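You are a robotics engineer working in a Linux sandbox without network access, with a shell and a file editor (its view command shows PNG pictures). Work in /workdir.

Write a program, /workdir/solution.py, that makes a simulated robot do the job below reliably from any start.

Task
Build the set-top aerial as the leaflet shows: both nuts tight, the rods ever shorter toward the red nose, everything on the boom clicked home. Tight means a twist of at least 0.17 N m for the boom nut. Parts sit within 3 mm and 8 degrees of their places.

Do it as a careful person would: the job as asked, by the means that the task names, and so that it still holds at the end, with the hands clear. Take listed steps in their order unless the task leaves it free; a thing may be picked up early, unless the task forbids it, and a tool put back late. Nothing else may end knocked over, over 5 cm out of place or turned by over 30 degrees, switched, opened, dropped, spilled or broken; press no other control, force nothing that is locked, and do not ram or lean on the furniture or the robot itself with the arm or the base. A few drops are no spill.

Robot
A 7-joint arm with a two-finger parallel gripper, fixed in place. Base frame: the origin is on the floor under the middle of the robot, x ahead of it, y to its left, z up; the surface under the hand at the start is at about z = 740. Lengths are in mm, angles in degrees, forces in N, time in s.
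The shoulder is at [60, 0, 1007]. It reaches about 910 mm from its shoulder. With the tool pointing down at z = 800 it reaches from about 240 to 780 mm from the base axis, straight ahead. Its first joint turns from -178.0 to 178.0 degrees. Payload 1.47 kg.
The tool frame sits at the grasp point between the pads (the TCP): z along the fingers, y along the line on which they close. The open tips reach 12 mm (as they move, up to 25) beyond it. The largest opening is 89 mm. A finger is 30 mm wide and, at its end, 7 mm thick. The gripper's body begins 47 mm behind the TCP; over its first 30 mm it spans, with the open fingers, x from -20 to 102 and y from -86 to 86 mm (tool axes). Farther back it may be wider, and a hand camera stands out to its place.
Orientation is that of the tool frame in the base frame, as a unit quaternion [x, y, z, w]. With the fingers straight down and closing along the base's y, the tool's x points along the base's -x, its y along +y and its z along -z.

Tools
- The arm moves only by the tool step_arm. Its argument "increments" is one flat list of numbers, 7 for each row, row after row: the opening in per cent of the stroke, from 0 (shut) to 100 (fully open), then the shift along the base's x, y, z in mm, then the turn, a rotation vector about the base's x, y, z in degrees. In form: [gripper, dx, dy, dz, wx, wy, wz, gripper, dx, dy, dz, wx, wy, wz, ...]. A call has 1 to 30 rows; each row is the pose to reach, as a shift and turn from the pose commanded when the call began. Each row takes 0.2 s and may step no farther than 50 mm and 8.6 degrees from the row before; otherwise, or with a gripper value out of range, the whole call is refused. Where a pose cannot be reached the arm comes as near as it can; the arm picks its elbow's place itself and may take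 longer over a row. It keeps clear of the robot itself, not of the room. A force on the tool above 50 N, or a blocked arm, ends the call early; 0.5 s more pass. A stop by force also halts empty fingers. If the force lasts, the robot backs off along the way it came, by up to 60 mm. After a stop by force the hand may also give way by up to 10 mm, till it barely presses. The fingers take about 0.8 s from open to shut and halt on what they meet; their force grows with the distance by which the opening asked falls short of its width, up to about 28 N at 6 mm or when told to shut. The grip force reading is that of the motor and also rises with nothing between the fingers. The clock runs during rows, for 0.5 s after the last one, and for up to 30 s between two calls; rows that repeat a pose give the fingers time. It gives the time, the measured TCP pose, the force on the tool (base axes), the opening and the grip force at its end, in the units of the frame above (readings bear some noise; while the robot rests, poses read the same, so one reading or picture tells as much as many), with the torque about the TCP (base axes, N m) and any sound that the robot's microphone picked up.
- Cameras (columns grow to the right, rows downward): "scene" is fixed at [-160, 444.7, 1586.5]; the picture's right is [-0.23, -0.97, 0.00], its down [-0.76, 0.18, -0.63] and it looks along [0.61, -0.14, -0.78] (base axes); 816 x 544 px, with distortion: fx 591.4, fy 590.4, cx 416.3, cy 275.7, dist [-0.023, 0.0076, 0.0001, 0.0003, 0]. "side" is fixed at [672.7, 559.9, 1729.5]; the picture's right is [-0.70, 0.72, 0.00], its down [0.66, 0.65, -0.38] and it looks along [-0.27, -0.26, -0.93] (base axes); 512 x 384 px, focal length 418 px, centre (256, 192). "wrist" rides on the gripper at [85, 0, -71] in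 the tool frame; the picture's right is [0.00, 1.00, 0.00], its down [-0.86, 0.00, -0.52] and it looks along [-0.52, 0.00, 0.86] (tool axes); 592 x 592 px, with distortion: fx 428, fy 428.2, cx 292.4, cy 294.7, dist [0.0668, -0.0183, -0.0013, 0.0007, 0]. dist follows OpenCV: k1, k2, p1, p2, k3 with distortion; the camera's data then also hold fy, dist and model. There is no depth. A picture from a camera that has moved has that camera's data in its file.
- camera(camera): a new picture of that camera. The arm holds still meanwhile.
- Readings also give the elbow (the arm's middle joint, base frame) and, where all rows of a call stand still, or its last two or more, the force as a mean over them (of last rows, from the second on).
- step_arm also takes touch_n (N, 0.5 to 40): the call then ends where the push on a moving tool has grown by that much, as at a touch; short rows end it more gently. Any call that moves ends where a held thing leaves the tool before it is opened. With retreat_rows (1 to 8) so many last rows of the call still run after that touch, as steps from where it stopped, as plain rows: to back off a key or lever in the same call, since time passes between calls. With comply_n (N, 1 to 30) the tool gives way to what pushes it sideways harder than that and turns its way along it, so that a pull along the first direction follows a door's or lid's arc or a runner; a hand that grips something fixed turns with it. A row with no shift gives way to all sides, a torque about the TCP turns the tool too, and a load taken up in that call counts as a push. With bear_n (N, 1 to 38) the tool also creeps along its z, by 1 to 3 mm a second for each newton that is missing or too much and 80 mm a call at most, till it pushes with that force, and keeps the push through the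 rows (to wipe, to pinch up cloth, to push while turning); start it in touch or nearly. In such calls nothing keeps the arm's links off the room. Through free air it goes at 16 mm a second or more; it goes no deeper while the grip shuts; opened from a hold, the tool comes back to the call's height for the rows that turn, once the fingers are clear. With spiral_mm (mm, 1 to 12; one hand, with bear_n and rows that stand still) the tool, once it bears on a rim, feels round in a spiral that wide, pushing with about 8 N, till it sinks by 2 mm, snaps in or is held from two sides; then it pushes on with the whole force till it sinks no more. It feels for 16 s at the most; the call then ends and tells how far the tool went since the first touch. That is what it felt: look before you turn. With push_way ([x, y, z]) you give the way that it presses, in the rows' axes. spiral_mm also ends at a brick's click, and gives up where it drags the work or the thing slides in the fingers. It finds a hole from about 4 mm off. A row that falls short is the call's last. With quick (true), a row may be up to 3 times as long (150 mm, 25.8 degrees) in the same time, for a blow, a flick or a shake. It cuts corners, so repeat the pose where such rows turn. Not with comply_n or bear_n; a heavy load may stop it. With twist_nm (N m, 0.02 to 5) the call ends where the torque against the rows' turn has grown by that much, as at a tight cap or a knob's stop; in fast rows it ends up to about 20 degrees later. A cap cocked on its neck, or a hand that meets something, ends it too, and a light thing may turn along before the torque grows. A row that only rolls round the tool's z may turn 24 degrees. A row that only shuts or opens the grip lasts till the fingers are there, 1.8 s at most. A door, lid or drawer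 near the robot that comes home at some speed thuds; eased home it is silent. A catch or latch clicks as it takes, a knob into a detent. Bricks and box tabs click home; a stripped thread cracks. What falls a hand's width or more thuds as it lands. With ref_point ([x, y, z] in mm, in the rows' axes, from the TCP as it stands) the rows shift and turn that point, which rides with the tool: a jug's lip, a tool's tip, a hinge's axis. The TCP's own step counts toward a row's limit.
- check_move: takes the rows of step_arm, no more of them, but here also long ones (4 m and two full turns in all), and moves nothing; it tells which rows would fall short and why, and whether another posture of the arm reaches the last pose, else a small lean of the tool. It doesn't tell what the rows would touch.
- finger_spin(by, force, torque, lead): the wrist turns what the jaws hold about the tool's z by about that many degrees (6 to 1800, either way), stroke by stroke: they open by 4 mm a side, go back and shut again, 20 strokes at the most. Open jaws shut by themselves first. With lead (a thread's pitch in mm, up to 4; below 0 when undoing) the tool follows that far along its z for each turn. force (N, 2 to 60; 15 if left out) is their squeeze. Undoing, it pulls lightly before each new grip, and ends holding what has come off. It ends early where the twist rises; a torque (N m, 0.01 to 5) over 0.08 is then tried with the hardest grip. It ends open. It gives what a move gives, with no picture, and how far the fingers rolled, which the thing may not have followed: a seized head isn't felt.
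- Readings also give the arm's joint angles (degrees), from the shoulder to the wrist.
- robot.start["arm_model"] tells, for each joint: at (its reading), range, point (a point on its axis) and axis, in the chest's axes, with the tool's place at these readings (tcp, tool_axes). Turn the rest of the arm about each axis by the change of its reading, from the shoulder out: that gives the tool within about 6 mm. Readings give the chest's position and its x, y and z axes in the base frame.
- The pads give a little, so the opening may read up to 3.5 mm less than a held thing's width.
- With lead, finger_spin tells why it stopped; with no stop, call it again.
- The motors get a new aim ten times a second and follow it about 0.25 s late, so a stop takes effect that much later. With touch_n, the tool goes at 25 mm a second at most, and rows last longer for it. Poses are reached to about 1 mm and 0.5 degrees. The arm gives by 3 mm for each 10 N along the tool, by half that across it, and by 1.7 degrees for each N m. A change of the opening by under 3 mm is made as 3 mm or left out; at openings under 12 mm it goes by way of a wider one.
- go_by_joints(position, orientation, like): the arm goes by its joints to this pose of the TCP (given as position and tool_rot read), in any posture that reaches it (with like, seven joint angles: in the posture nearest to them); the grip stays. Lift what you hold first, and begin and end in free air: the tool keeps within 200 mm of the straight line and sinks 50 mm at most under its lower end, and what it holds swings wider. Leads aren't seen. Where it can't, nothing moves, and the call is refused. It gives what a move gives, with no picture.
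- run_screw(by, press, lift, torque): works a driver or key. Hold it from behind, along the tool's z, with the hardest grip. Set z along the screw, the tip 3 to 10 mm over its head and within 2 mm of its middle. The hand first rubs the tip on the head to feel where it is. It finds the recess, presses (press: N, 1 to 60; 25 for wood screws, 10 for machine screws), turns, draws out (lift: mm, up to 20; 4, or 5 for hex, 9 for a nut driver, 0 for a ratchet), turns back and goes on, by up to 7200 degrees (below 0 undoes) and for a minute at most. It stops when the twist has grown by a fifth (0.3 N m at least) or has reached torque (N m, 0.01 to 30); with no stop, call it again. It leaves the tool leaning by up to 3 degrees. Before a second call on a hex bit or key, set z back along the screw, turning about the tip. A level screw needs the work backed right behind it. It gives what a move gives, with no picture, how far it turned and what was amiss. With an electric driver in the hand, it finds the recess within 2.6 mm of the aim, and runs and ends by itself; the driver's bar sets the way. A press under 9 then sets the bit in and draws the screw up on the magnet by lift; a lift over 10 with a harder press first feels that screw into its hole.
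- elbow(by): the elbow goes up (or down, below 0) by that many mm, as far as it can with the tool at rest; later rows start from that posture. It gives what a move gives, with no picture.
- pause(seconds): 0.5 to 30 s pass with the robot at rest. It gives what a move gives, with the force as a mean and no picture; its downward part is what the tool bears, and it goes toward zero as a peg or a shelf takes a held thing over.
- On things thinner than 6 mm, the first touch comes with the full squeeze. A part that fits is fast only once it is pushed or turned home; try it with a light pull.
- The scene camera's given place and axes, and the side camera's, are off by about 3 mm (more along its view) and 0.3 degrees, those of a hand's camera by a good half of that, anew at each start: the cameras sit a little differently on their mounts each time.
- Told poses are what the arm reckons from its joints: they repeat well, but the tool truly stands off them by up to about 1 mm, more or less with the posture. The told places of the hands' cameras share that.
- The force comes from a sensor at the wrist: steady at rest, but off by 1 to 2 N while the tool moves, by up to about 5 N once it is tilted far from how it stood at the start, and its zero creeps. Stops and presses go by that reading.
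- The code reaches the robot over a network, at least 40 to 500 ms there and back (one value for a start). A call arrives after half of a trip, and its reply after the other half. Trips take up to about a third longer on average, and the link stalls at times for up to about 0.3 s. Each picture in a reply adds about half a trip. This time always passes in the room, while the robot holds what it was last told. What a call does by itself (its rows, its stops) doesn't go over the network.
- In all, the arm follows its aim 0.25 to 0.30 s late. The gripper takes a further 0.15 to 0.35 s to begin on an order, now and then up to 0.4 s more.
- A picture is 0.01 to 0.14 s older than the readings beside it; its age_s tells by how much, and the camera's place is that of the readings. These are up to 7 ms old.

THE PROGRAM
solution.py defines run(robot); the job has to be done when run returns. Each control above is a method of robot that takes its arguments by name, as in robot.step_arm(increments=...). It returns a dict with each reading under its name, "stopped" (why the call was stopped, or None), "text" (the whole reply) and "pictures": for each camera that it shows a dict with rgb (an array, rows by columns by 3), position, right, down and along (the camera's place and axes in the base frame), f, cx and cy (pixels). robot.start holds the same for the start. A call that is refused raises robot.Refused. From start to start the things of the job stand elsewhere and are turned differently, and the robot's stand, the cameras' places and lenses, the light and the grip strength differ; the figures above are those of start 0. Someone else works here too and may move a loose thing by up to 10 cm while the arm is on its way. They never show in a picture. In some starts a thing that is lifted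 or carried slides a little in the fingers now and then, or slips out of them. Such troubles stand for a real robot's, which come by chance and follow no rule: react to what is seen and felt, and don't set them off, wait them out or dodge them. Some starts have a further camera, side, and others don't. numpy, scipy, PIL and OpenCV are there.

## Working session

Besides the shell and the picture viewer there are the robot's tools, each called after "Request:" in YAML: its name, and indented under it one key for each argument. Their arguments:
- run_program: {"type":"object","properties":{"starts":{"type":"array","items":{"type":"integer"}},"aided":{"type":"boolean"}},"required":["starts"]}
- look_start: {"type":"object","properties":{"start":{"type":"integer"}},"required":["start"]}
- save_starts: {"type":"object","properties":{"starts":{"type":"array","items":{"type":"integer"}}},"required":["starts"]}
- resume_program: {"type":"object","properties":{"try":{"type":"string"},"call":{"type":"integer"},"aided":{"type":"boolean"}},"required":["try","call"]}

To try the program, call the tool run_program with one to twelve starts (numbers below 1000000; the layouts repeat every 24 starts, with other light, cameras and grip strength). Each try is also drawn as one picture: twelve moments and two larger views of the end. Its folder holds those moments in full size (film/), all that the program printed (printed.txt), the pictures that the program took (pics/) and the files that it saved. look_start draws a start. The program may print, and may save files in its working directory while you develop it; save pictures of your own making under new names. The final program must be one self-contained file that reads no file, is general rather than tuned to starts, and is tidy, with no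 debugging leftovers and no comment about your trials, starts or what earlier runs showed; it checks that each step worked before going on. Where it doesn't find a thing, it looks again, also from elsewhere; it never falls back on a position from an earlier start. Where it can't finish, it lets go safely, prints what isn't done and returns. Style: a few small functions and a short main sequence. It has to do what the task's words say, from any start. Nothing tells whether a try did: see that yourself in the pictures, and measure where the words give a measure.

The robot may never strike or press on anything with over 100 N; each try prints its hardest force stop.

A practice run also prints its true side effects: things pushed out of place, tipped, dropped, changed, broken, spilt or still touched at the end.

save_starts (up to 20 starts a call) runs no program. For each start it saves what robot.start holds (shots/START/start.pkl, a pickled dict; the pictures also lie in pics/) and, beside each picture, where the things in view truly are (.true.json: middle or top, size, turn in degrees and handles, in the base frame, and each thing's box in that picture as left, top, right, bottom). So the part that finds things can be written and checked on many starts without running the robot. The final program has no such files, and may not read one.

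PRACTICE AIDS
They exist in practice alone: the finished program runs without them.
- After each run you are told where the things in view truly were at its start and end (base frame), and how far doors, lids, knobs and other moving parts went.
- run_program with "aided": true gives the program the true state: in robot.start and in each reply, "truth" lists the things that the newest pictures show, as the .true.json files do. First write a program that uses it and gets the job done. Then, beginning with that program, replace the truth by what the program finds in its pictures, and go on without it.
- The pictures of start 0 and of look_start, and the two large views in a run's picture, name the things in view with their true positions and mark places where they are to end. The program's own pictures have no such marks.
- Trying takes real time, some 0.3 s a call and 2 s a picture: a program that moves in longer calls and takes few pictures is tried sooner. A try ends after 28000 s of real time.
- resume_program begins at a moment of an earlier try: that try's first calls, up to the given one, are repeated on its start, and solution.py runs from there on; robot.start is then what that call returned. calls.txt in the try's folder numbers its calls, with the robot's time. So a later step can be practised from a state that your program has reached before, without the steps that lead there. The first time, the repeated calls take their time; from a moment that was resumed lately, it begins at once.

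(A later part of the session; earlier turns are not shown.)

```bash
cd /workdir && cat src/i_handle.py src/j_build.py
```

```text
# ---------------------------------------------------------------- taking and moving parts

class Handler:
    """Takes parts, sets them down and finds them again."""

    def __init__(self, robot):
        self.arm = Arm(robot)
        self.scene = Scene(self.arm)
        self.grip = self.hold = self.origin = self.last_grasp = None

    def locate(self, name):
        """The loose parts of this name, after a new look at whatever is in doubt."""
        scene = self.scene
        if any(part.mounted and part.doubted for part in scene.parts):
            scene.find_aerial()
        if sought := [part for part in scene.parts if part.doubted or (part.name == name and part.pose is None)]:
            scene.search(sought)
        if not (found := [part for part in scene.known() if part.name == name and not part.mounted]):
            raise GiveUp(f"the {name} is nowhere to be seen")
        return found

    def way_out(self, part, grip, pose, loaded):
        straight = shift(Z * 5) @ pose @ grip.tool if loaded else hovering(pose @ grip.tool)
        return Room(self.scene, part).way_out(grip, pose, loaded) or [straight, straight]

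    def grasp(self, part, grip):
        """Looks at a part from close by and shuts the fingers on it."""
        arm, scene = self.arm, self.scene
        hover, aside = self.way_out(part, grip, part.pose, False)
        arm.opening, self.last_grasp = opening(grip.gap), part.pose @ grip.tool
        arm.travel(aside, scene.ceiling)
        try:
            arm.follow(hover, pace=15, touch_n=6)
            if not scene.hidden(part, part.pose, hover):
                scene.inspect(part, hover[:3, 3] + (HOVER + 20) * hover[:3, 2])
            tool = part.pose @ grip.tool
            arm.follow(tool @ shift(0, 0, 20 - HOVER), pace=12, touch_n=5)
            arm.move(tool, pace=4, touch_n=4)
            if norm(arm.pose[:3, 3] - tool[:3, 3]) > 2:
                NOTE("met", (arm.pose - tool)[:3, 3].round(1), arm.force, arm.reading["stopped"])
                raise Setback("the fingers met something")
            arm.fingers(0)
            NOTE("gripped", part.name, arm.gap, grip.width, (arm.pose - tool)[:3, 3].round(1))
            if not -4 < arm.gap - grip.width < 3:
                raise Setback("the fingers missed it")
        except Setback:
            part.doubted = True
            arm.fingers(grip.gap)
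            arm.move(hover, aside, pace=20)
            raise
        miss = carry(inv(arm.pose), tool[:3, 3]) * (1, 0, 1)
        self.grip, self.hold, self.origin = grip, shift(miss) @ inv(grip.tool), part.pose
        scene.in_hand, arm.load = part, carry(self.hold, part.shape.sparse)

    def take(self, part, grip):
        """Grasps a part and lifts it clear of what is round it."""
        self.grasp(part, grip)
        near, aside = self.way_out(part, grip, part.pose, True)
        self.arm.follow(near, pace=15)
        self.arm.follow(aside, pace=15, touch_n=7)
        if self.arm.move(shift(Z * 25) @ aside, pace=5, touch_n=6):
            raise Setback("it did not come away freely")

    def let_go(self, gap):
        arm, part = self.arm, self.scene.in_hand
        part.pose = arm.pose @ self.hold
        arm.fingers(gap)
        self.scene.in_hand, arm.load = None, np.zeros((0, 3))

    def trail(self, tool):
        """Draws a bar that has swung down in the fingers over the board, so that it comes level again."""
        arm, height = self.arm, self.arm.pose[2, 3] - tool[2, 3]
        heavy_side = unit(tool[:3, 0] * (1, 1, 0)) * np.sign(carry(self.hold, self.scene.in_hand.shape.middle)[0])
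        arc = [shift(height * (heavy_side * (1 - np.sin(t)) + Z * np.cos(t))) @ tool for t in np.radians(range(0, 90, 8))]
        NOTE("trail", height)
        arm.move(shift(Z * 15) @ arm.pose, shift(Z * 15) @ arc[0], *arc, pace=5, touch_n=12)

    def set_down(self, pose):
        """Lowers the held part till it touches, and draws the hand away."""
        arm, scene, part = self.arm, self.scene, self.scene.in_hand
        grip = self.grip._replace(tool=inv(self.hold))
        tool, (near, aside) = pose @ grip.tool, self.way_out(part, grip, pose, True)
        arm.travel((arm.overhead(aside, scene.relief) or [aside])[0], scene.relief)
        self.check_hold()
        lowest = shift(Z * -3) @ dropped(part.shape, pose, [TABLE]) @ grip.tool
        touched = arm.move(aside, near, pace=5, touch_n=4) or arm.move(lowest, pace=3, touch_n=4)
        NOTE("set down", part.name, (arm.pose - tool)[:3, 3].round(1), arm.reading["stopped"])
        self.check_hold()
        unsure = angle(pose[:3, 2], Z) > 3 or arm.pose[2, 3] > tool[2, 3] + 3
        if arm.pose[2, 3] > tool[2, 3] + 10 and np.abs(arm.load).max() > 60:
            self.trail(tool)
        if not touched or arm.pose[2, 3] > tool[2, 3] + 20:
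            scene.fixtures = np.r_[scene.fixtures, carry(pose, part.shape.cloud) + Z * 5]
            raise Setback("it does not rest on the board there")
        self.let_go(grip.gap)
        flat = scene.laid_flat(part.name, part.pose)
        part.doubted = unsure or flat is None
        arm.follow(*self.way_out(part, grip, part.pose, False), pace=10)
        part.pose, part.flat = (part.pose if flat is None else flat), flat is not None

    def rearrange(self, part, seats, to_come=()):
        """Moves a part to where it is easier to take, and rights it if it can; tells whether it did."""
        if not (plan := Room(self.scene, part).rearrangement(seats, Room(self.scene, part, to_come))):
            NOTE("no way", part.name, WHERE(self.scene, part))
            return False
        grip, pose = plan
        NOTE("rearrange", part.name, WHERE(self.scene, part), ">", round(angle(pose[:3, 2], Z)), "lean", round(angle((part.pose @ grip.tool)[:3, 2], -Z)), round(angle((pose @ grip.tool)[:3, 2], -Z)), grip[1:3], grip.tool[:3, 3].round(), carry(inv(self.scene.board.pose), pose[:3, 3]).round())
        self.take(part, grip)
        self.set_down(pose)
        return True

    def shove(self, part):
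        """Pushes a part that can't be taken into the open with a finger; tells whether there was a way to."""
        arm = self.arm
        if not (plan := Room(self.scene, part).shove()):
            return False
        grip, slide = plan
        start, (hover, aside) = part.pose @ grip.tool, self.way_out(part, grip, part.pose, False)
        NOTE("shove", part.name, WHERE(self.scene, part), "lean", round(angle(start[:3, 2], -Z)), grip.gap, carry(turn(Z, 45), slide).round())
        arm.opening, self.last_grasp = opening(grip.gap), start
        arm.travel(aside, self.scene.ceiling)
        part.doubted = True
        if arm.move(hover, start, pace=5, touch_n=4):
            self.scene.failed_grasps.append(start)
        else:
            arm.move(shift(slide + unit(slide) * RUN_UP) @ start, pace=4, touch_n=5)
            NOTE("shoved", arm.reading["stopped"])
            part.pose = shift((arm.pose - start)[:3, 3] * (1, 1, 0) - unit(slide) * RUN_UP) @ part.pose
            arm.move(start, pace=10)
        arm.follow(hover, aside, pace=15)
        return True

    def holds(self):
        return self.arm.gap > self.grip.width - 5

    def check_hold(self):
        if not self.holds():
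            raise Setback("it slipped out of the fingers")

    def free_hand(self):
        """After a setback: puts down the part that is still held, or notes where it fell."""
        arm, scene, part = self.arm, self.scene, self.scene.in_hand
        for trial in range(4):
            if scene.in_hand and not arm.rows([arm.pose] * 4) and self.holds():
                attitude = shift(-self.origin[:3, 3]) @ self.origin
                others = Room(scene, part).resting_poses(self.grip, attitude, 8)
                with contextlib.suppress(Setback):
                    self.set_down(next(others, self.origin) if trial else self.origin)
        if scene.in_hand:
            if self.holds():
                arm.move(shift(Z * (TABLE - arm.aim[2, 3])) @ arm.aim, pace=4, touch_n=4)
            self.let_go(self.grip.gap)
            part.pose, part.doubted = dropped(part.shape, part.pose, [scene.board.top]), True


# ---------------------------------------------------------------- building

CLIPPED = ("lid", *SEATS)
SIGHT = 24
THREAD_PITCH, NUT_TORQUE, HARDEST_PUSH = 1.0, 0.35, 32


class Builder(Handler):
    """Mounts parts on the foot."""

    def outlook(self, steps):
        return [carry(self.scene.seats(step)[0], SHAPES[step.name].cloud) for step in steps]

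    def make_way(self, step):
        """Moves a loose part that this step would hem in; tells whether there was one."""
        coming, first = self.outlook([step]), STEPS.index(step)
        for k, later in enumerate(STEPS[first:]):
            for part in self.scene.known():
                if (part.name == later.name != step.name and not part.mounted
                        and np.linalg.norm((coming[0] - part.place)[:, :2], axis=1).min() < 70
                        and Room(self.scene, part, coming).hems_in(self.scene.seats(later))
                        and self.rearrange(part, self.scene.seats(later), self.outlook(STEPS[first:first + k]))):
                    return True
        return False

    def clear_round(self, part):
        """Moves a loose neighbour away from a part that can't be taken; tells whether there was one."""
        gaps = {other: cKDTree(part.cloud).query(other.cloud)[0].min()
                for other in self.scene.known([part]) if not other.mounted}
        return any(self.rearrange(other, self.scene.seats(next(step for step in STEPS if step.name == other.name)))
                   for other in sorted(gaps, key=gaps.get) if gaps[other] < 22)

    def handiest(self, name, tools):
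        """Which of the tool's poses takes the least turning; for a nut, the wrist needs room to turn on."""
        wrist = NUT_WRIST if name == "nut" else 0.8 * self.arm.reading["joint angles"][6]
        joints = [self.arm.kinematics.solve(shift(Z * 36) @ tool) for tool in tools]
        return int(np.argmin([999 if q is None else abs(q[6] - wrist) for q in joints]))

    def bring(self, target):
        """Carries the held part to a pose. It is turned while it is low, and rises well away from the table's edge."""
        arm, scene, part = self.arm, self.scene, self.scene.in_hand
        here, there = (carry(tool @ self.hold, part.shape.core) for tool in (arm.aim, target))
        along, across, _ = carry(inv(scene.foot.pose), here)
        beyond_boom = abs(along) > SHAPES["boom"].high[0]
        turned = shift(here - there - across * beyond_boom * scene.foot.pose[:3, 1]) @ target
        if (beyond_boom or part.shape.high.max() < 60) and not alike(turned, arm.aim, 30, 30):
            if halfway := arm.overhead(turned, scene.relief):
                arm.travel(halfway[0], scene.relief)
        arm.travel(target, scene.relief)

    def line_up(self, step, way):
        """Measures the held part and its base in one picture; gives the tool's pose at the seat."""
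        arm, scene = self.arm, self.scene
        for _ in range(3):
            view = scene.look()
            self.hold = scene.measure_hold(self.hold, view)
            scene.refresh(scene.named(step.base)[0], view)
            home = self.scene.seats(step)[way] @ inv(self.hold)
            above = shift(Z * (step.entry + SIGHT)) @ home
            if alike(above, arm.pose, 3, 1.5):
                break
            arm.follow(above)
        return home

    def aim_at(self, entry):
        """Goes to a pose, and makes up for some of what the arm misses it by."""
        arm = self.arm
        arm.follow(entry, pace=5, touch_n=4)
        miss = np.r_[entry[:2, 3] - arm.pose[:2, 3], 0, turn_between(arm.pose, entry)]
        NOTE("miss", miss.round(2))
        if norm(miss) > 0.6:
            arm.rows([nudge(arm.aim, miss / 2, arm.aim[:3, 3])])

    def lower(self, home, slack):
        """Lowers the held part over its guide, feeling round if it meets the rim; tells whether it got there."""
        arm = self.arm
        for trial in range(3):
            arm.move(shift(Z * (home[2, 3] - 3 - arm.aim[2, 3])) @ arm.aim, pace=3, touch_n=3)
            NOTE("lowered", round(arm.pose[2, 3] - home[2, 3], 1), carry(inv(home), arm.pose[:3, 3])[:2].round(2), arm.force)
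            self.check_hold()
            if arm.pose[2, 3] < home[2, 3] + slack:
                return True
            if trial == 1:
                arm.rows([arm.aim] * 5, bear_n=8, spiral_mm=3)
                NOTE("spiral", arm.reading["stopped"], arm.reading.get("the tool went since the first touch"))
                arm.move(arm.pose)
        return False

    def press(self, rest):
        """Presses straight down till a clip snaps in, and eases off to a light push; tells whether one did."""
        arm, clips = self.arm, self.arm.clips
        for _ in range(14):
            push = arm.force - rest
            if arm.clips > clips or push[2] > HARDEST_PUSH:
                break
            arm.rows([shift(0.3 * push[0], 0.3 * push[1], -3) @ arm.aim] * 2)
        snapped = arm.clips > clips
        NOTE("pressed", snapped, push.round(1), arm.pose[:3, 3])
        arm.move(shift(Z * -1.8 * snapped) @ arm.pose, pace=4)
        return snapped

    def press_on(self, part):
        """Checks that a clipped part is in its place, and presses it down with the finger tips."""
        arm, scene, gap = self.arm, self.scene, 12 * (part.name in ("box", "lid"))
        tools = [part.pose @ tool_at(Z * part.shape.high[2], way, 0, 0, gap) for way in (X, -X)]
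        tool, arm.opening, part.mounted = tools[self.handiest(part.name, tools)], opening(gap), False
        arm.travel(hovering(tool), scene.ceiling)
        scene.sight(part, scene.look(), ON_SEAT)
        rest = arm.force
        arm.move(shift(Z * -3) @ tool, pace=4, touch_n=4)
        self.press(rest)
        arm.follow(hovering(tool), pace=10)
        part.mounted = True

    def clipped(self):
        return [part for part in self.scene.parts if part.mounted and part.name in CLIPPED]

    def secure(self, place):
        """If a clip was heard to pop, presses on the clipped parts, the nearest first, till it has snapped again."""
        for part in sorted(self.clipped(), key=lambda part: norm(part.place - place)):
            if self.arm.clips < len(self.clipped()):
                NOTE("secure", part.name, self.arm.clips)
                self.press_on(part)
        self.arm.clips = len(self.clipped())

    def holds_fast(self, rest):
        """Tries the held part with a light pull."""
        arm, start = self.arm, self.arm.pose
        for _ in range(12):
            if (arm.force - rest)[2] < -2.5 or arm.pose[2, 3] > start[2, 3] + 2.5:
                break
            arm.rows([shift(Z) @ arm.aim] * 2)
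        fast = (arm.force - rest)[2] < -2.5 and arm.pose[2, 3] < start[2, 3] + 1.5
        NOTE("pull", fast, arm.force - rest, arm.pose[2, 3] - start[2, 3])
        arm.move(start)
        return fast

    def start_thread(self, rest):
        """Turns the nut most of a turn onto its stud; tells whether the thread has caught."""
        arm, start = self.arm, self.arm.aim
        stud = (arm.pose @ self.hold)[:3, 3]
        arm.move(*(nudge(start, np.r_[0, 0, -1.5 - THREAD_PITCH * degrees / 360, 0, 0, -degrees], stud)
                   for degrees in range(0, 281, 40)), twist_nm=0.25)
        NOTE("thread", arm.reading["stopped"], arm.force, arm.pose[:3, 3] - start[:3, 3])
        arm.move(arm.pose)
        return self.holds_fast(rest)

    def tighten(self, nut):
        """Spins a nut down its stud till the twist rises."""
        arm = self.arm
        for _ in range(5):
            over = shift(nut.pose[:3, 3] + Z * (6 + tip_reach(24))) @ down(heading(-arm.pose[:3, 0]))
            arm.follow(over, pace=4, touch_n=5)
            reading = arm.call("finger_spin", by=900, force=15, torque=NUT_TORQUE, lead=0.1)
            NOTE("spin", reading["fingers rolled"], reading["stopped"], reading["position"])
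            if "twist" in (reading["stopped"] or ""):
                return
        raise Setback("the nut does not get tight")

    def fasten(self, step, home):
        """Takes the held part down to its seat and makes it fast there; tells whether it is."""
        rest = self.arm.force
        if step.name == "nut":
            return self.lower(home, 11) and self.start_thread(rest)
        return (self.lower(home, min(4, step.entry / 2))
                and (step.name not in CLIPPED or self.press(rest) or self.holds_fast(rest)))

    def insert(self, step):
        """Brings the held part onto its seat; it backs off and aims anew if the part won't go."""
        arm = self.arm
        way = self.handiest(step.name, [seat @ inv(self.hold) for seat in self.scene.seats(step)])
        for _ in range(4):
            self.bring(shift(Z * (step.entry + SIGHT)) @ self.scene.seats(step)[way] @ inv(self.hold))
            home = self.line_up(step, way)
            self.aim_at(shift(Z * (step.entry + 3)) @ home)
            if self.fasten(step, home):
                NOTE("home", step.name, carry(inv(home), arm.pose[:3, 3]).round(2))
                return
            if arm.move(shift(Z * (home[2, 3] + step.entry + 10 - arm.aim[2, 3])) @ arm.aim, pace=3, touch_n=7):
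                arm.move(arm.pose)
                self.let_go(self.grip.width + 4)
                raise Setback("it is stuck")
        raise Setback("it does not go on")

    def finish(self, step, part):
        """Lets go of a part on its seat, tightens it if it is a nut, and checks that it stays."""
        arm, scene = self.arm, self.scene
        self.let_go(self.grip.width + (3.5 if step.name in RODS else 6))
        part.pose, part.flat = min(self.scene.seats(step), key=lambda seat: norm(turn_between(seat, part.pose))), True
        if step.name == "nut":
            self.tighten(part)
        arm.follow(shift(Z * HOVER) @ arm.aim, pace=10)
        if scene.sight(part, scene.look(), ON_SEAT)[2, 3] > part.pose[2, 3] + 3:
            raise Setback("it has not stayed on its seat")
        NOTE("done", step.name, arm.clips)
        part.mounted = True
        self.secure(part.place)

    def settle(self, step, part):
        """Tries a part that already lies on its seat, and puts it on anew if it is loose."""
        if step.name in CLIPPED:
            self.press_on(part)
            part.mounted = self.arm.clips >= len(self.clipped())
        if not part.mounted:
            grips = [grip._replace(gap=grip.width + (3.5 if step.name in RODS else 9))
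                     for grip in mounting_grips(step.name) if not grip.cost]
            self.grasp(part, grips[self.handiest(step.name, [part.pose @ grip.tool for grip in grips])])
            home = shift(self.scene.seats(step)[0][:3, 3] - part.pose[:3, 3]) @ self.arm.pose
            if not (self.lower(home, 4) if step.base == "foot" else self.holds_fast(self.arm.force)):
                self.insert(step)
            self.finish(step, part)

    def advance(self, step, trial):
        """Mounts a step's part, or does something that has to come first."""
        parts, seats = self.locate(step.name), self.scene.seats(step)
        for part in parts:
            if self.scene.is_seated(step, part.pose):
                self.settle(step, part)
                return
        if self.make_way(step):
            return
        for part in parts:
            if grip := Room(self.scene, part).mounting_grip(part.pose, seats):
                self.take(part, grip)
                self.insert(step)
                self.finish(step, part)
                return
        part = parts[trial % len(parts)]
        if not (self.rearrange(part, seats) or self.clear_round(part) or self.shove(part)):
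            part.doubted = True

    def build(self):
        """Does the leaflet's steps in their order, with new tries after setbacks."""
        trials = collections.Counter()
        while to_do := self.scene.to_do():
            step = to_do[0]
            trials[step] += 1
            if trials[step] > 24:
                raise GiveUp(f"the {step.name} could not be mounted")
            self.last_grasp = None
            try:
                self.advance(step, trials[step])
            except Setback as setback:
                NOTE("SETBACK", step.name, setback, self.arm.reading["stopped"])
                if self.last_grasp is not None:
                    self.scene.failed_grasps.append(self.last_grasp)
                self.free_hand()

    def withdraw(self):
        """Empties the hand and lifts it clear of everything."""
        arm, scene = self.arm, self.scene
        with contextlib.suppress(Setback, GiveUp):
            self.free_hand()
        with contextlib.suppress(Setback):
            arm.move(arm.raised(arm.aim, scene.ceiling + 60 if scene.board else 0))


def run(robot):
    builder = Builder(robot)
    HOOK(builder)
    try:
        builder.scene.survey()
        HOOK(builder)
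        builder.build()
        print("The aerial is built.")
    except (Setback, GiveUp) as trouble:
        print(f"Stopped, since {trouble}. Not mounted: {', '.join(step.name for step in builder.scene.to_do())}.")
    builder.withdraw()
```

```bash
cd /workdir && cat t19.py t17.py res.py lg.sh pm.py; ls runs/033*; cat runs/033*/log.txt | cut -c1-200 | tail -50
```

```text
exec(open('t17.py').read().split("if __name__")[0])
def state(run,k,n):
    b=builder(run,k,0); S=b.scene; d=pickle.load(open(glob.glob(f'runs/{run}*/det{n}.pkl')[0],'rb'))
    for p,(nm_,T,f,m) in zip(S.parts,d['parts']): p.pose,p.flat,p.mounted=T,f,m
    m=picmap(glob.glob(f'runs/{run}*')[0]); vs=[View(load(m[c+(148 if run[:3]=='028' else 0)]),Shape(finger_solids(89))) for c in d['calls']]
    for v in vs: v.pose=v.told@S.mounting; v.balance(S.tone)
    return b,[S.parts[i] for i in d['sought']],vs
if __name__=='__main__':
  for n in (149,250):
    b,ps,vs=state('027_start101',101,n); S=b.scene; p=ps[0]; p.pose=None
    for g in guesses('boom',vs,S.board,S.known([p])):
        p.pose,s=fit(p.shape,g,closest(vs,carry(g,p.shape.core),3),ROUGH,(10,6,4,2.5)); w=WHERE(S,p); r=S.measure(p,p.pose,vs); p.pose=r[0]; print(w,round(s,2),WHERE(S,p),round(r[1],2),r[2])
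    for roll in (90,-90):
        T=S.board.pose@shift(0,-36,758)@turn(X,roll)@shift(0,0,-7); T,s=fit(p.shape,T,vs,ON_FLOOR,(6,4,3,*FINE),S.near(T[:3,3],[p])); p.pose=T; print(roll,WHERE(S,p),s)
    show(vs,p.shape,T,size=200)
exec(open('tb.py').read()); from pm import picmap
def NOTE(*a): print(*a)
def WHERE(S,p):
    if p.pose is None: return 'NONE'
    q=carry(inv(S.board.pose),p.place); return f"u{q[0]:.0f} v{q[1]:.0f} z{q[2]-S.board.top:.0f} tilt{angle(p.pose[:3,2],Z):.0f}"
def views_of(S,run,a,b):
    m=picmap(glob.glob(f'runs/{run}*')[0]); vs=[View(load(f),Shape(finger_solids(40))) for c,f in m.items() if a<=c<=b]
    for v in vs: v.pose=v.told@S.mounting; v.balance(S.tone)
    return vs
def show(vs,shape,pose,name='v/p.png',size=260):
    ims=[]
    for v in vs[:5]:
        im=(255*(v.rgb/255)**0.7).astype('uint8'); c=v.pixels(carry(pose,shape.core)[None])[0].astype(int); im=cv2.resize(im,None,fx=2,fy=2)
        for q in v.pixels(carry(pose,shape.outline(carry(inv(pose),v.eye))[0])): cv2.circle(im,tuple((2*q+.5).astype(int)),1,(0,255,0),-1)
        ims.append(cv2.getRectSubPix(im,(2*size,2*size),tuple(map(float,2*c))))
    Image.fromarray(np.hstack(ims[:3])).save(name)
if __name__=='__main__':
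    b=builder('026_start99',99,7); S=b.scene; S.named('rod 240')[0].pose=None; p=S.named('reflector')[0]; vs=views_of(S,'026_start99',345,360)
    global_fit=[]
    for g in guesses('reflector',vs,S.board,S.known([p])):
        p.pose,s=fit(p.shape,g,closest(vs,carry(g,p.shape.core),3),ROUGH,(10,6,4,2.5)); w=WHERE(S,p); r=S.measure(p,p.pose,vs); p.pose=r[0]; print(w,round(s,2),WHERE(S,p),round(r[1],2),r[2],S.clashes(p.cloud)); global_fit.append((r[1],r[0]))
    show(vs,p.shape,max(global_fit,key=lambda x:x[0])[1])
exec(open('/workdir/dev.py').read())
def resumed(robot,k,run):
    st=pickle.load(open(f'/workdir/shots/{k%24}/start.pkl','rb')); R=_count(robot); R.start=dict(robot.start,arm_model=st['arm_model'])
    sc=pickle.load(open(glob.glob(f'/workdir/runs/{run}*/scene.pkl')[0],'rb'))
    R0=type('R0',(),{'start':st}); b=Builder(R0); b.arm.robot=R; b.arm.reading=R.start; b.arm.aim=pose_of(R.start); _B[0]=b
    S=b.scene; S.board=Board.__new__(Board); S.board.__dict__=sc['board']; S.fixtures=sc['fixtures']; S.mounting=sc['mounting']; S.tone=sc['tone']
    for p,(n,T,f) in zip(S.parts,sc['parts']): p.pose=T; p.flat=f
    return b
def mount(b,upto):
    S=b.scene
    for s in STEPS[:upto]:
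        p=next(p for p in S.named(s.name) if not p.mounted); p.pose=b.scene.seats(s)[0]; p.mounted=True; p.flat=True
def guarded(f):
    def run(robot):
        try: f(robot)
        except Exception:
            import traceback; log(traceback.format_exc())
    return run
def from_det(robot,k,run,n,keep=()):
    b=resumed(robot,k,run); S=b.scene; d=pickle.load(open(glob.glob(f'/workdir/runs/{run}*/det{n}.pkl')[0],'rb'))
    for i,(p,(nm,T,f,m)) in enumerate(zip(S.parts,d['parts'])):
        if i in d['sought'] and keep: continue
        p.pose,p.flat,p.mounted=T,f,m
    b.arm.clips=len(b.clipped()); b.sought=[S.parts[i] for i in d['sought']]
    return b
def only(b,*names):
    to_do=b.scene.to_do; b.scene.to_do=lambda:[s for s in to_do() if s.name in names]
#!/bin/bash
# lg.sh RUN [pattern]
for d in /workdir/runs/$1*; do echo "== $d"; sed 's/array//g; s/np.float64//g; s/; the commanded pose.*one//; s/; the commanded pose.*got//; s/the force on the tool changed by as much as was asked/touch/; s/stopped in row/row/; s/  */ /g; s/\[ /[/g' $d/log.txt | grep -E "${2:-.}" | cut -c1-${3:-200}; done
import sys,glob,re
from PIL import Image, ImageDraw
import numpy as np
def picmap(run):
    calls=[int(l.split()[0]) for l in open(run+'/calls.txt') if l.strip().endswith('camera')]
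    pics=[f for f in sorted(glob.glob(run+'/pics/*wrist.png'),key=lambda f:int(f.split('/')[-1].split('_')[0]))]
    pics=pics[1:]
    return dict(zip(calls[len(calls)-len(pics):],pics))
if __name__=='__main__':
    run=glob.glob(f'/workdir/runs/{sys.argv[1]}*')[0]; m=picmap(run); cs=[int(a) for a in sys.argv[2:]]
    size=592 if len(cs)<=3 else 480 if len(cs)<=6 else 380; cols=min(len(cs),3 if len(cs)<=6 else 4)
    W=Image.new('RGB',(size*cols,size*((len(cs)+cols-1)//cols)))
    for i,c in enumerate(cs):
        c=min(m,key=lambda k:abs(k-c)); a=Image.open(m[c]).convert('RGB').resize((size,size),Image.LANCZOS)
        a=Image.fromarray((255*(np.array(a)/255.)**0.7).astype('uint8')); ImageDraw.Draw(a).text((3,3),str(c),fill=(255,255,0)); W.paste(a,(i%cols*size,i//cols*size))
    W.save('/workdir/v/p.png')
calls.txt
det15.pkl
det32.pkl
film
film.png
log.txt
pics
printed.txt
solution.py
[439|8] foot 3 0.03
[458|15] aerial 0.37 [-23.5 -24.5   0. ]
[458|15] strayed rod 180 0.01
[458|15] detect rod 180 0.59 True u100 v36 z9 tilt90
[458|15] detect nut 0.32 True u-190 v90 z13 tilt90
[458|15] rearrange nut u-190 v90 z13 tilt90 > 90 lean 0 0 (np.float64(25.0), np.float64(38.0)) [-22.   0.   8.] [-82. -93. 760.]
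[468|18] sight nut 0.0 [0. 0. 0.] [0. 0. 0.]
[469|19] SETBACK nut the nut is not where it should be None
[497|32] foot 3 0.49
[497|32] detect nut 0.0 False NONE
[542|51] detect nut 0.06 False NONE
[576|69] detect nut 0.05 False NONE
[625|90] detect nut 0.04 False NONE
Traceback (most recent call last):
  File "<string>", line 15, in run
  File "solution.py", line 6, in run
    b.build(); b.withdraw()
    ~~~~~~~^^
  File "/workdir/src/j_build.py", line 242, in build
    self.advance(step, trials[step])
    ~~~~~~~~~~~~^^^^^^^^^^^^^^^^^^^^
  File "/workdir/src/j_build.py", line 215, in advance
    parts, seats = self.locate(step.name), self.scene.seats(step)
                   ~~~~~~~~~~~^^^^^^^^^^^
  File "/workdir/src/i_handle.py", line 19, in locate
    raise GiveUp(f"the {name} is nowhere to be seen")
<run_path>.GiveUp: the nut is nowhere to be seen
```

```bash
cd /workdir && cat tb.py; python3 pm.py 033 4 6 8 24 28 32; cat runs/033*/calls.txt | grep camera | head -30
```

```text
exec(open('off.py').read())
def builder(run,k,upto):
    st=pickle.load(open(f'shots/{k%24}/start.pkl','rb')); sc=pickle.load(open(glob.glob(f'runs/{run}*/scene.pkl')[0],'rb'))
    b=Builder(type('R0',(),{'start':st})); S=b.scene
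    S.board=Board.__new__(Board); S.board.__dict__=sc['board']; S.fixtures=sc['fixtures']; S.mounting=sc['mounting']; S.tone=sc['tone']
    for p,(n,T,f) in zip(S.parts,sc['parts']): p.pose=T; p.flat=f
    for s in STEPS[:upto]:
        p=next(p for p in S.named(s.name) if not p.mounted); p.pose=b.scene.seats(s)[0]; p.mounted=True
    return b
3 4.2 s camera
5 8.0 s camera
7 11.9 s camera
9 15.6 s camera
14 27.0 s camera
16 29.0 s camera
19 38.5 s camera
23 42.2 s camera
26 51.6 s camera
34 104.3 s camera
37 113.7 s camera
41 120.5 s camera
44 130.2 s camera
52 140.1 s camera
59 152.7 s camera
63 157.2 s camera
71 168.7 s camera
77 180.6 s camera
81 189.7 s camera
89 200.0 s camera
94 208.2 s camera
98 212.9 s camera
108 226.8 s camera
127 393.7 s camera
131 401.0 s camera
145 425.3 s camera
148 434.7 s camera
150 439.5 s camera
152 444.4 s camera
155 453.9 s camera
```

View /workdir/v/p.png

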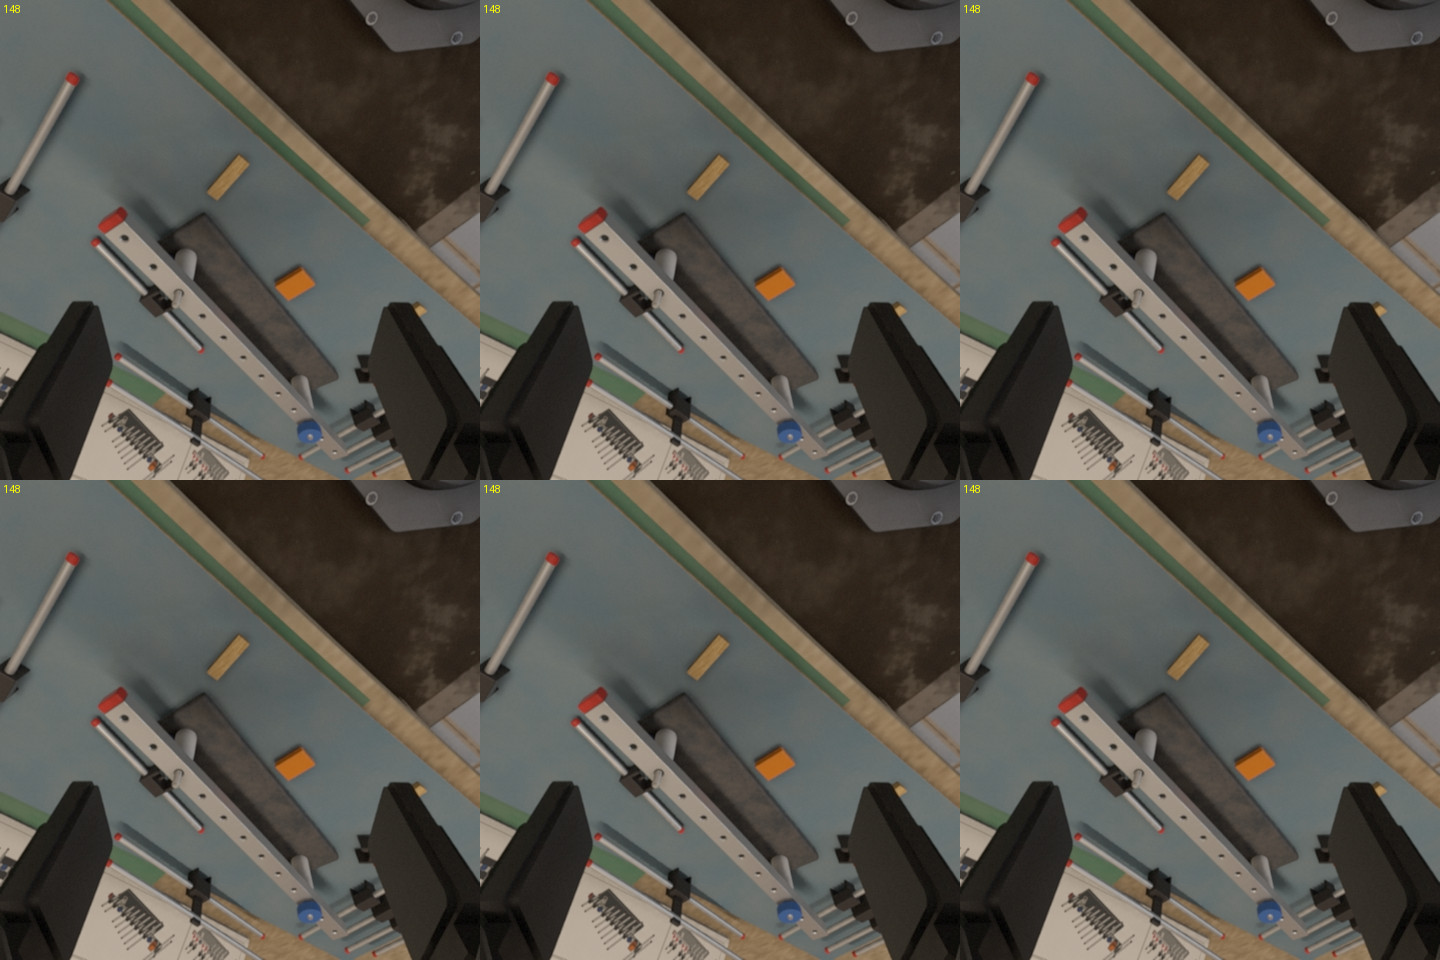

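```bash
cd /workdir && cat runs/033*/calls.txt | grep camera | tail -n +26 | awk '{printf $1" "}'; python3 pm.py 033 145 150 152 155 157 165 168 171 174 180 190 200
```

```text
145 148 150 152 155 157 160 167 172 174 176 180 182 185 187 193 196 198 202 204 206 211 214 218 220 223 226 228 232 
```

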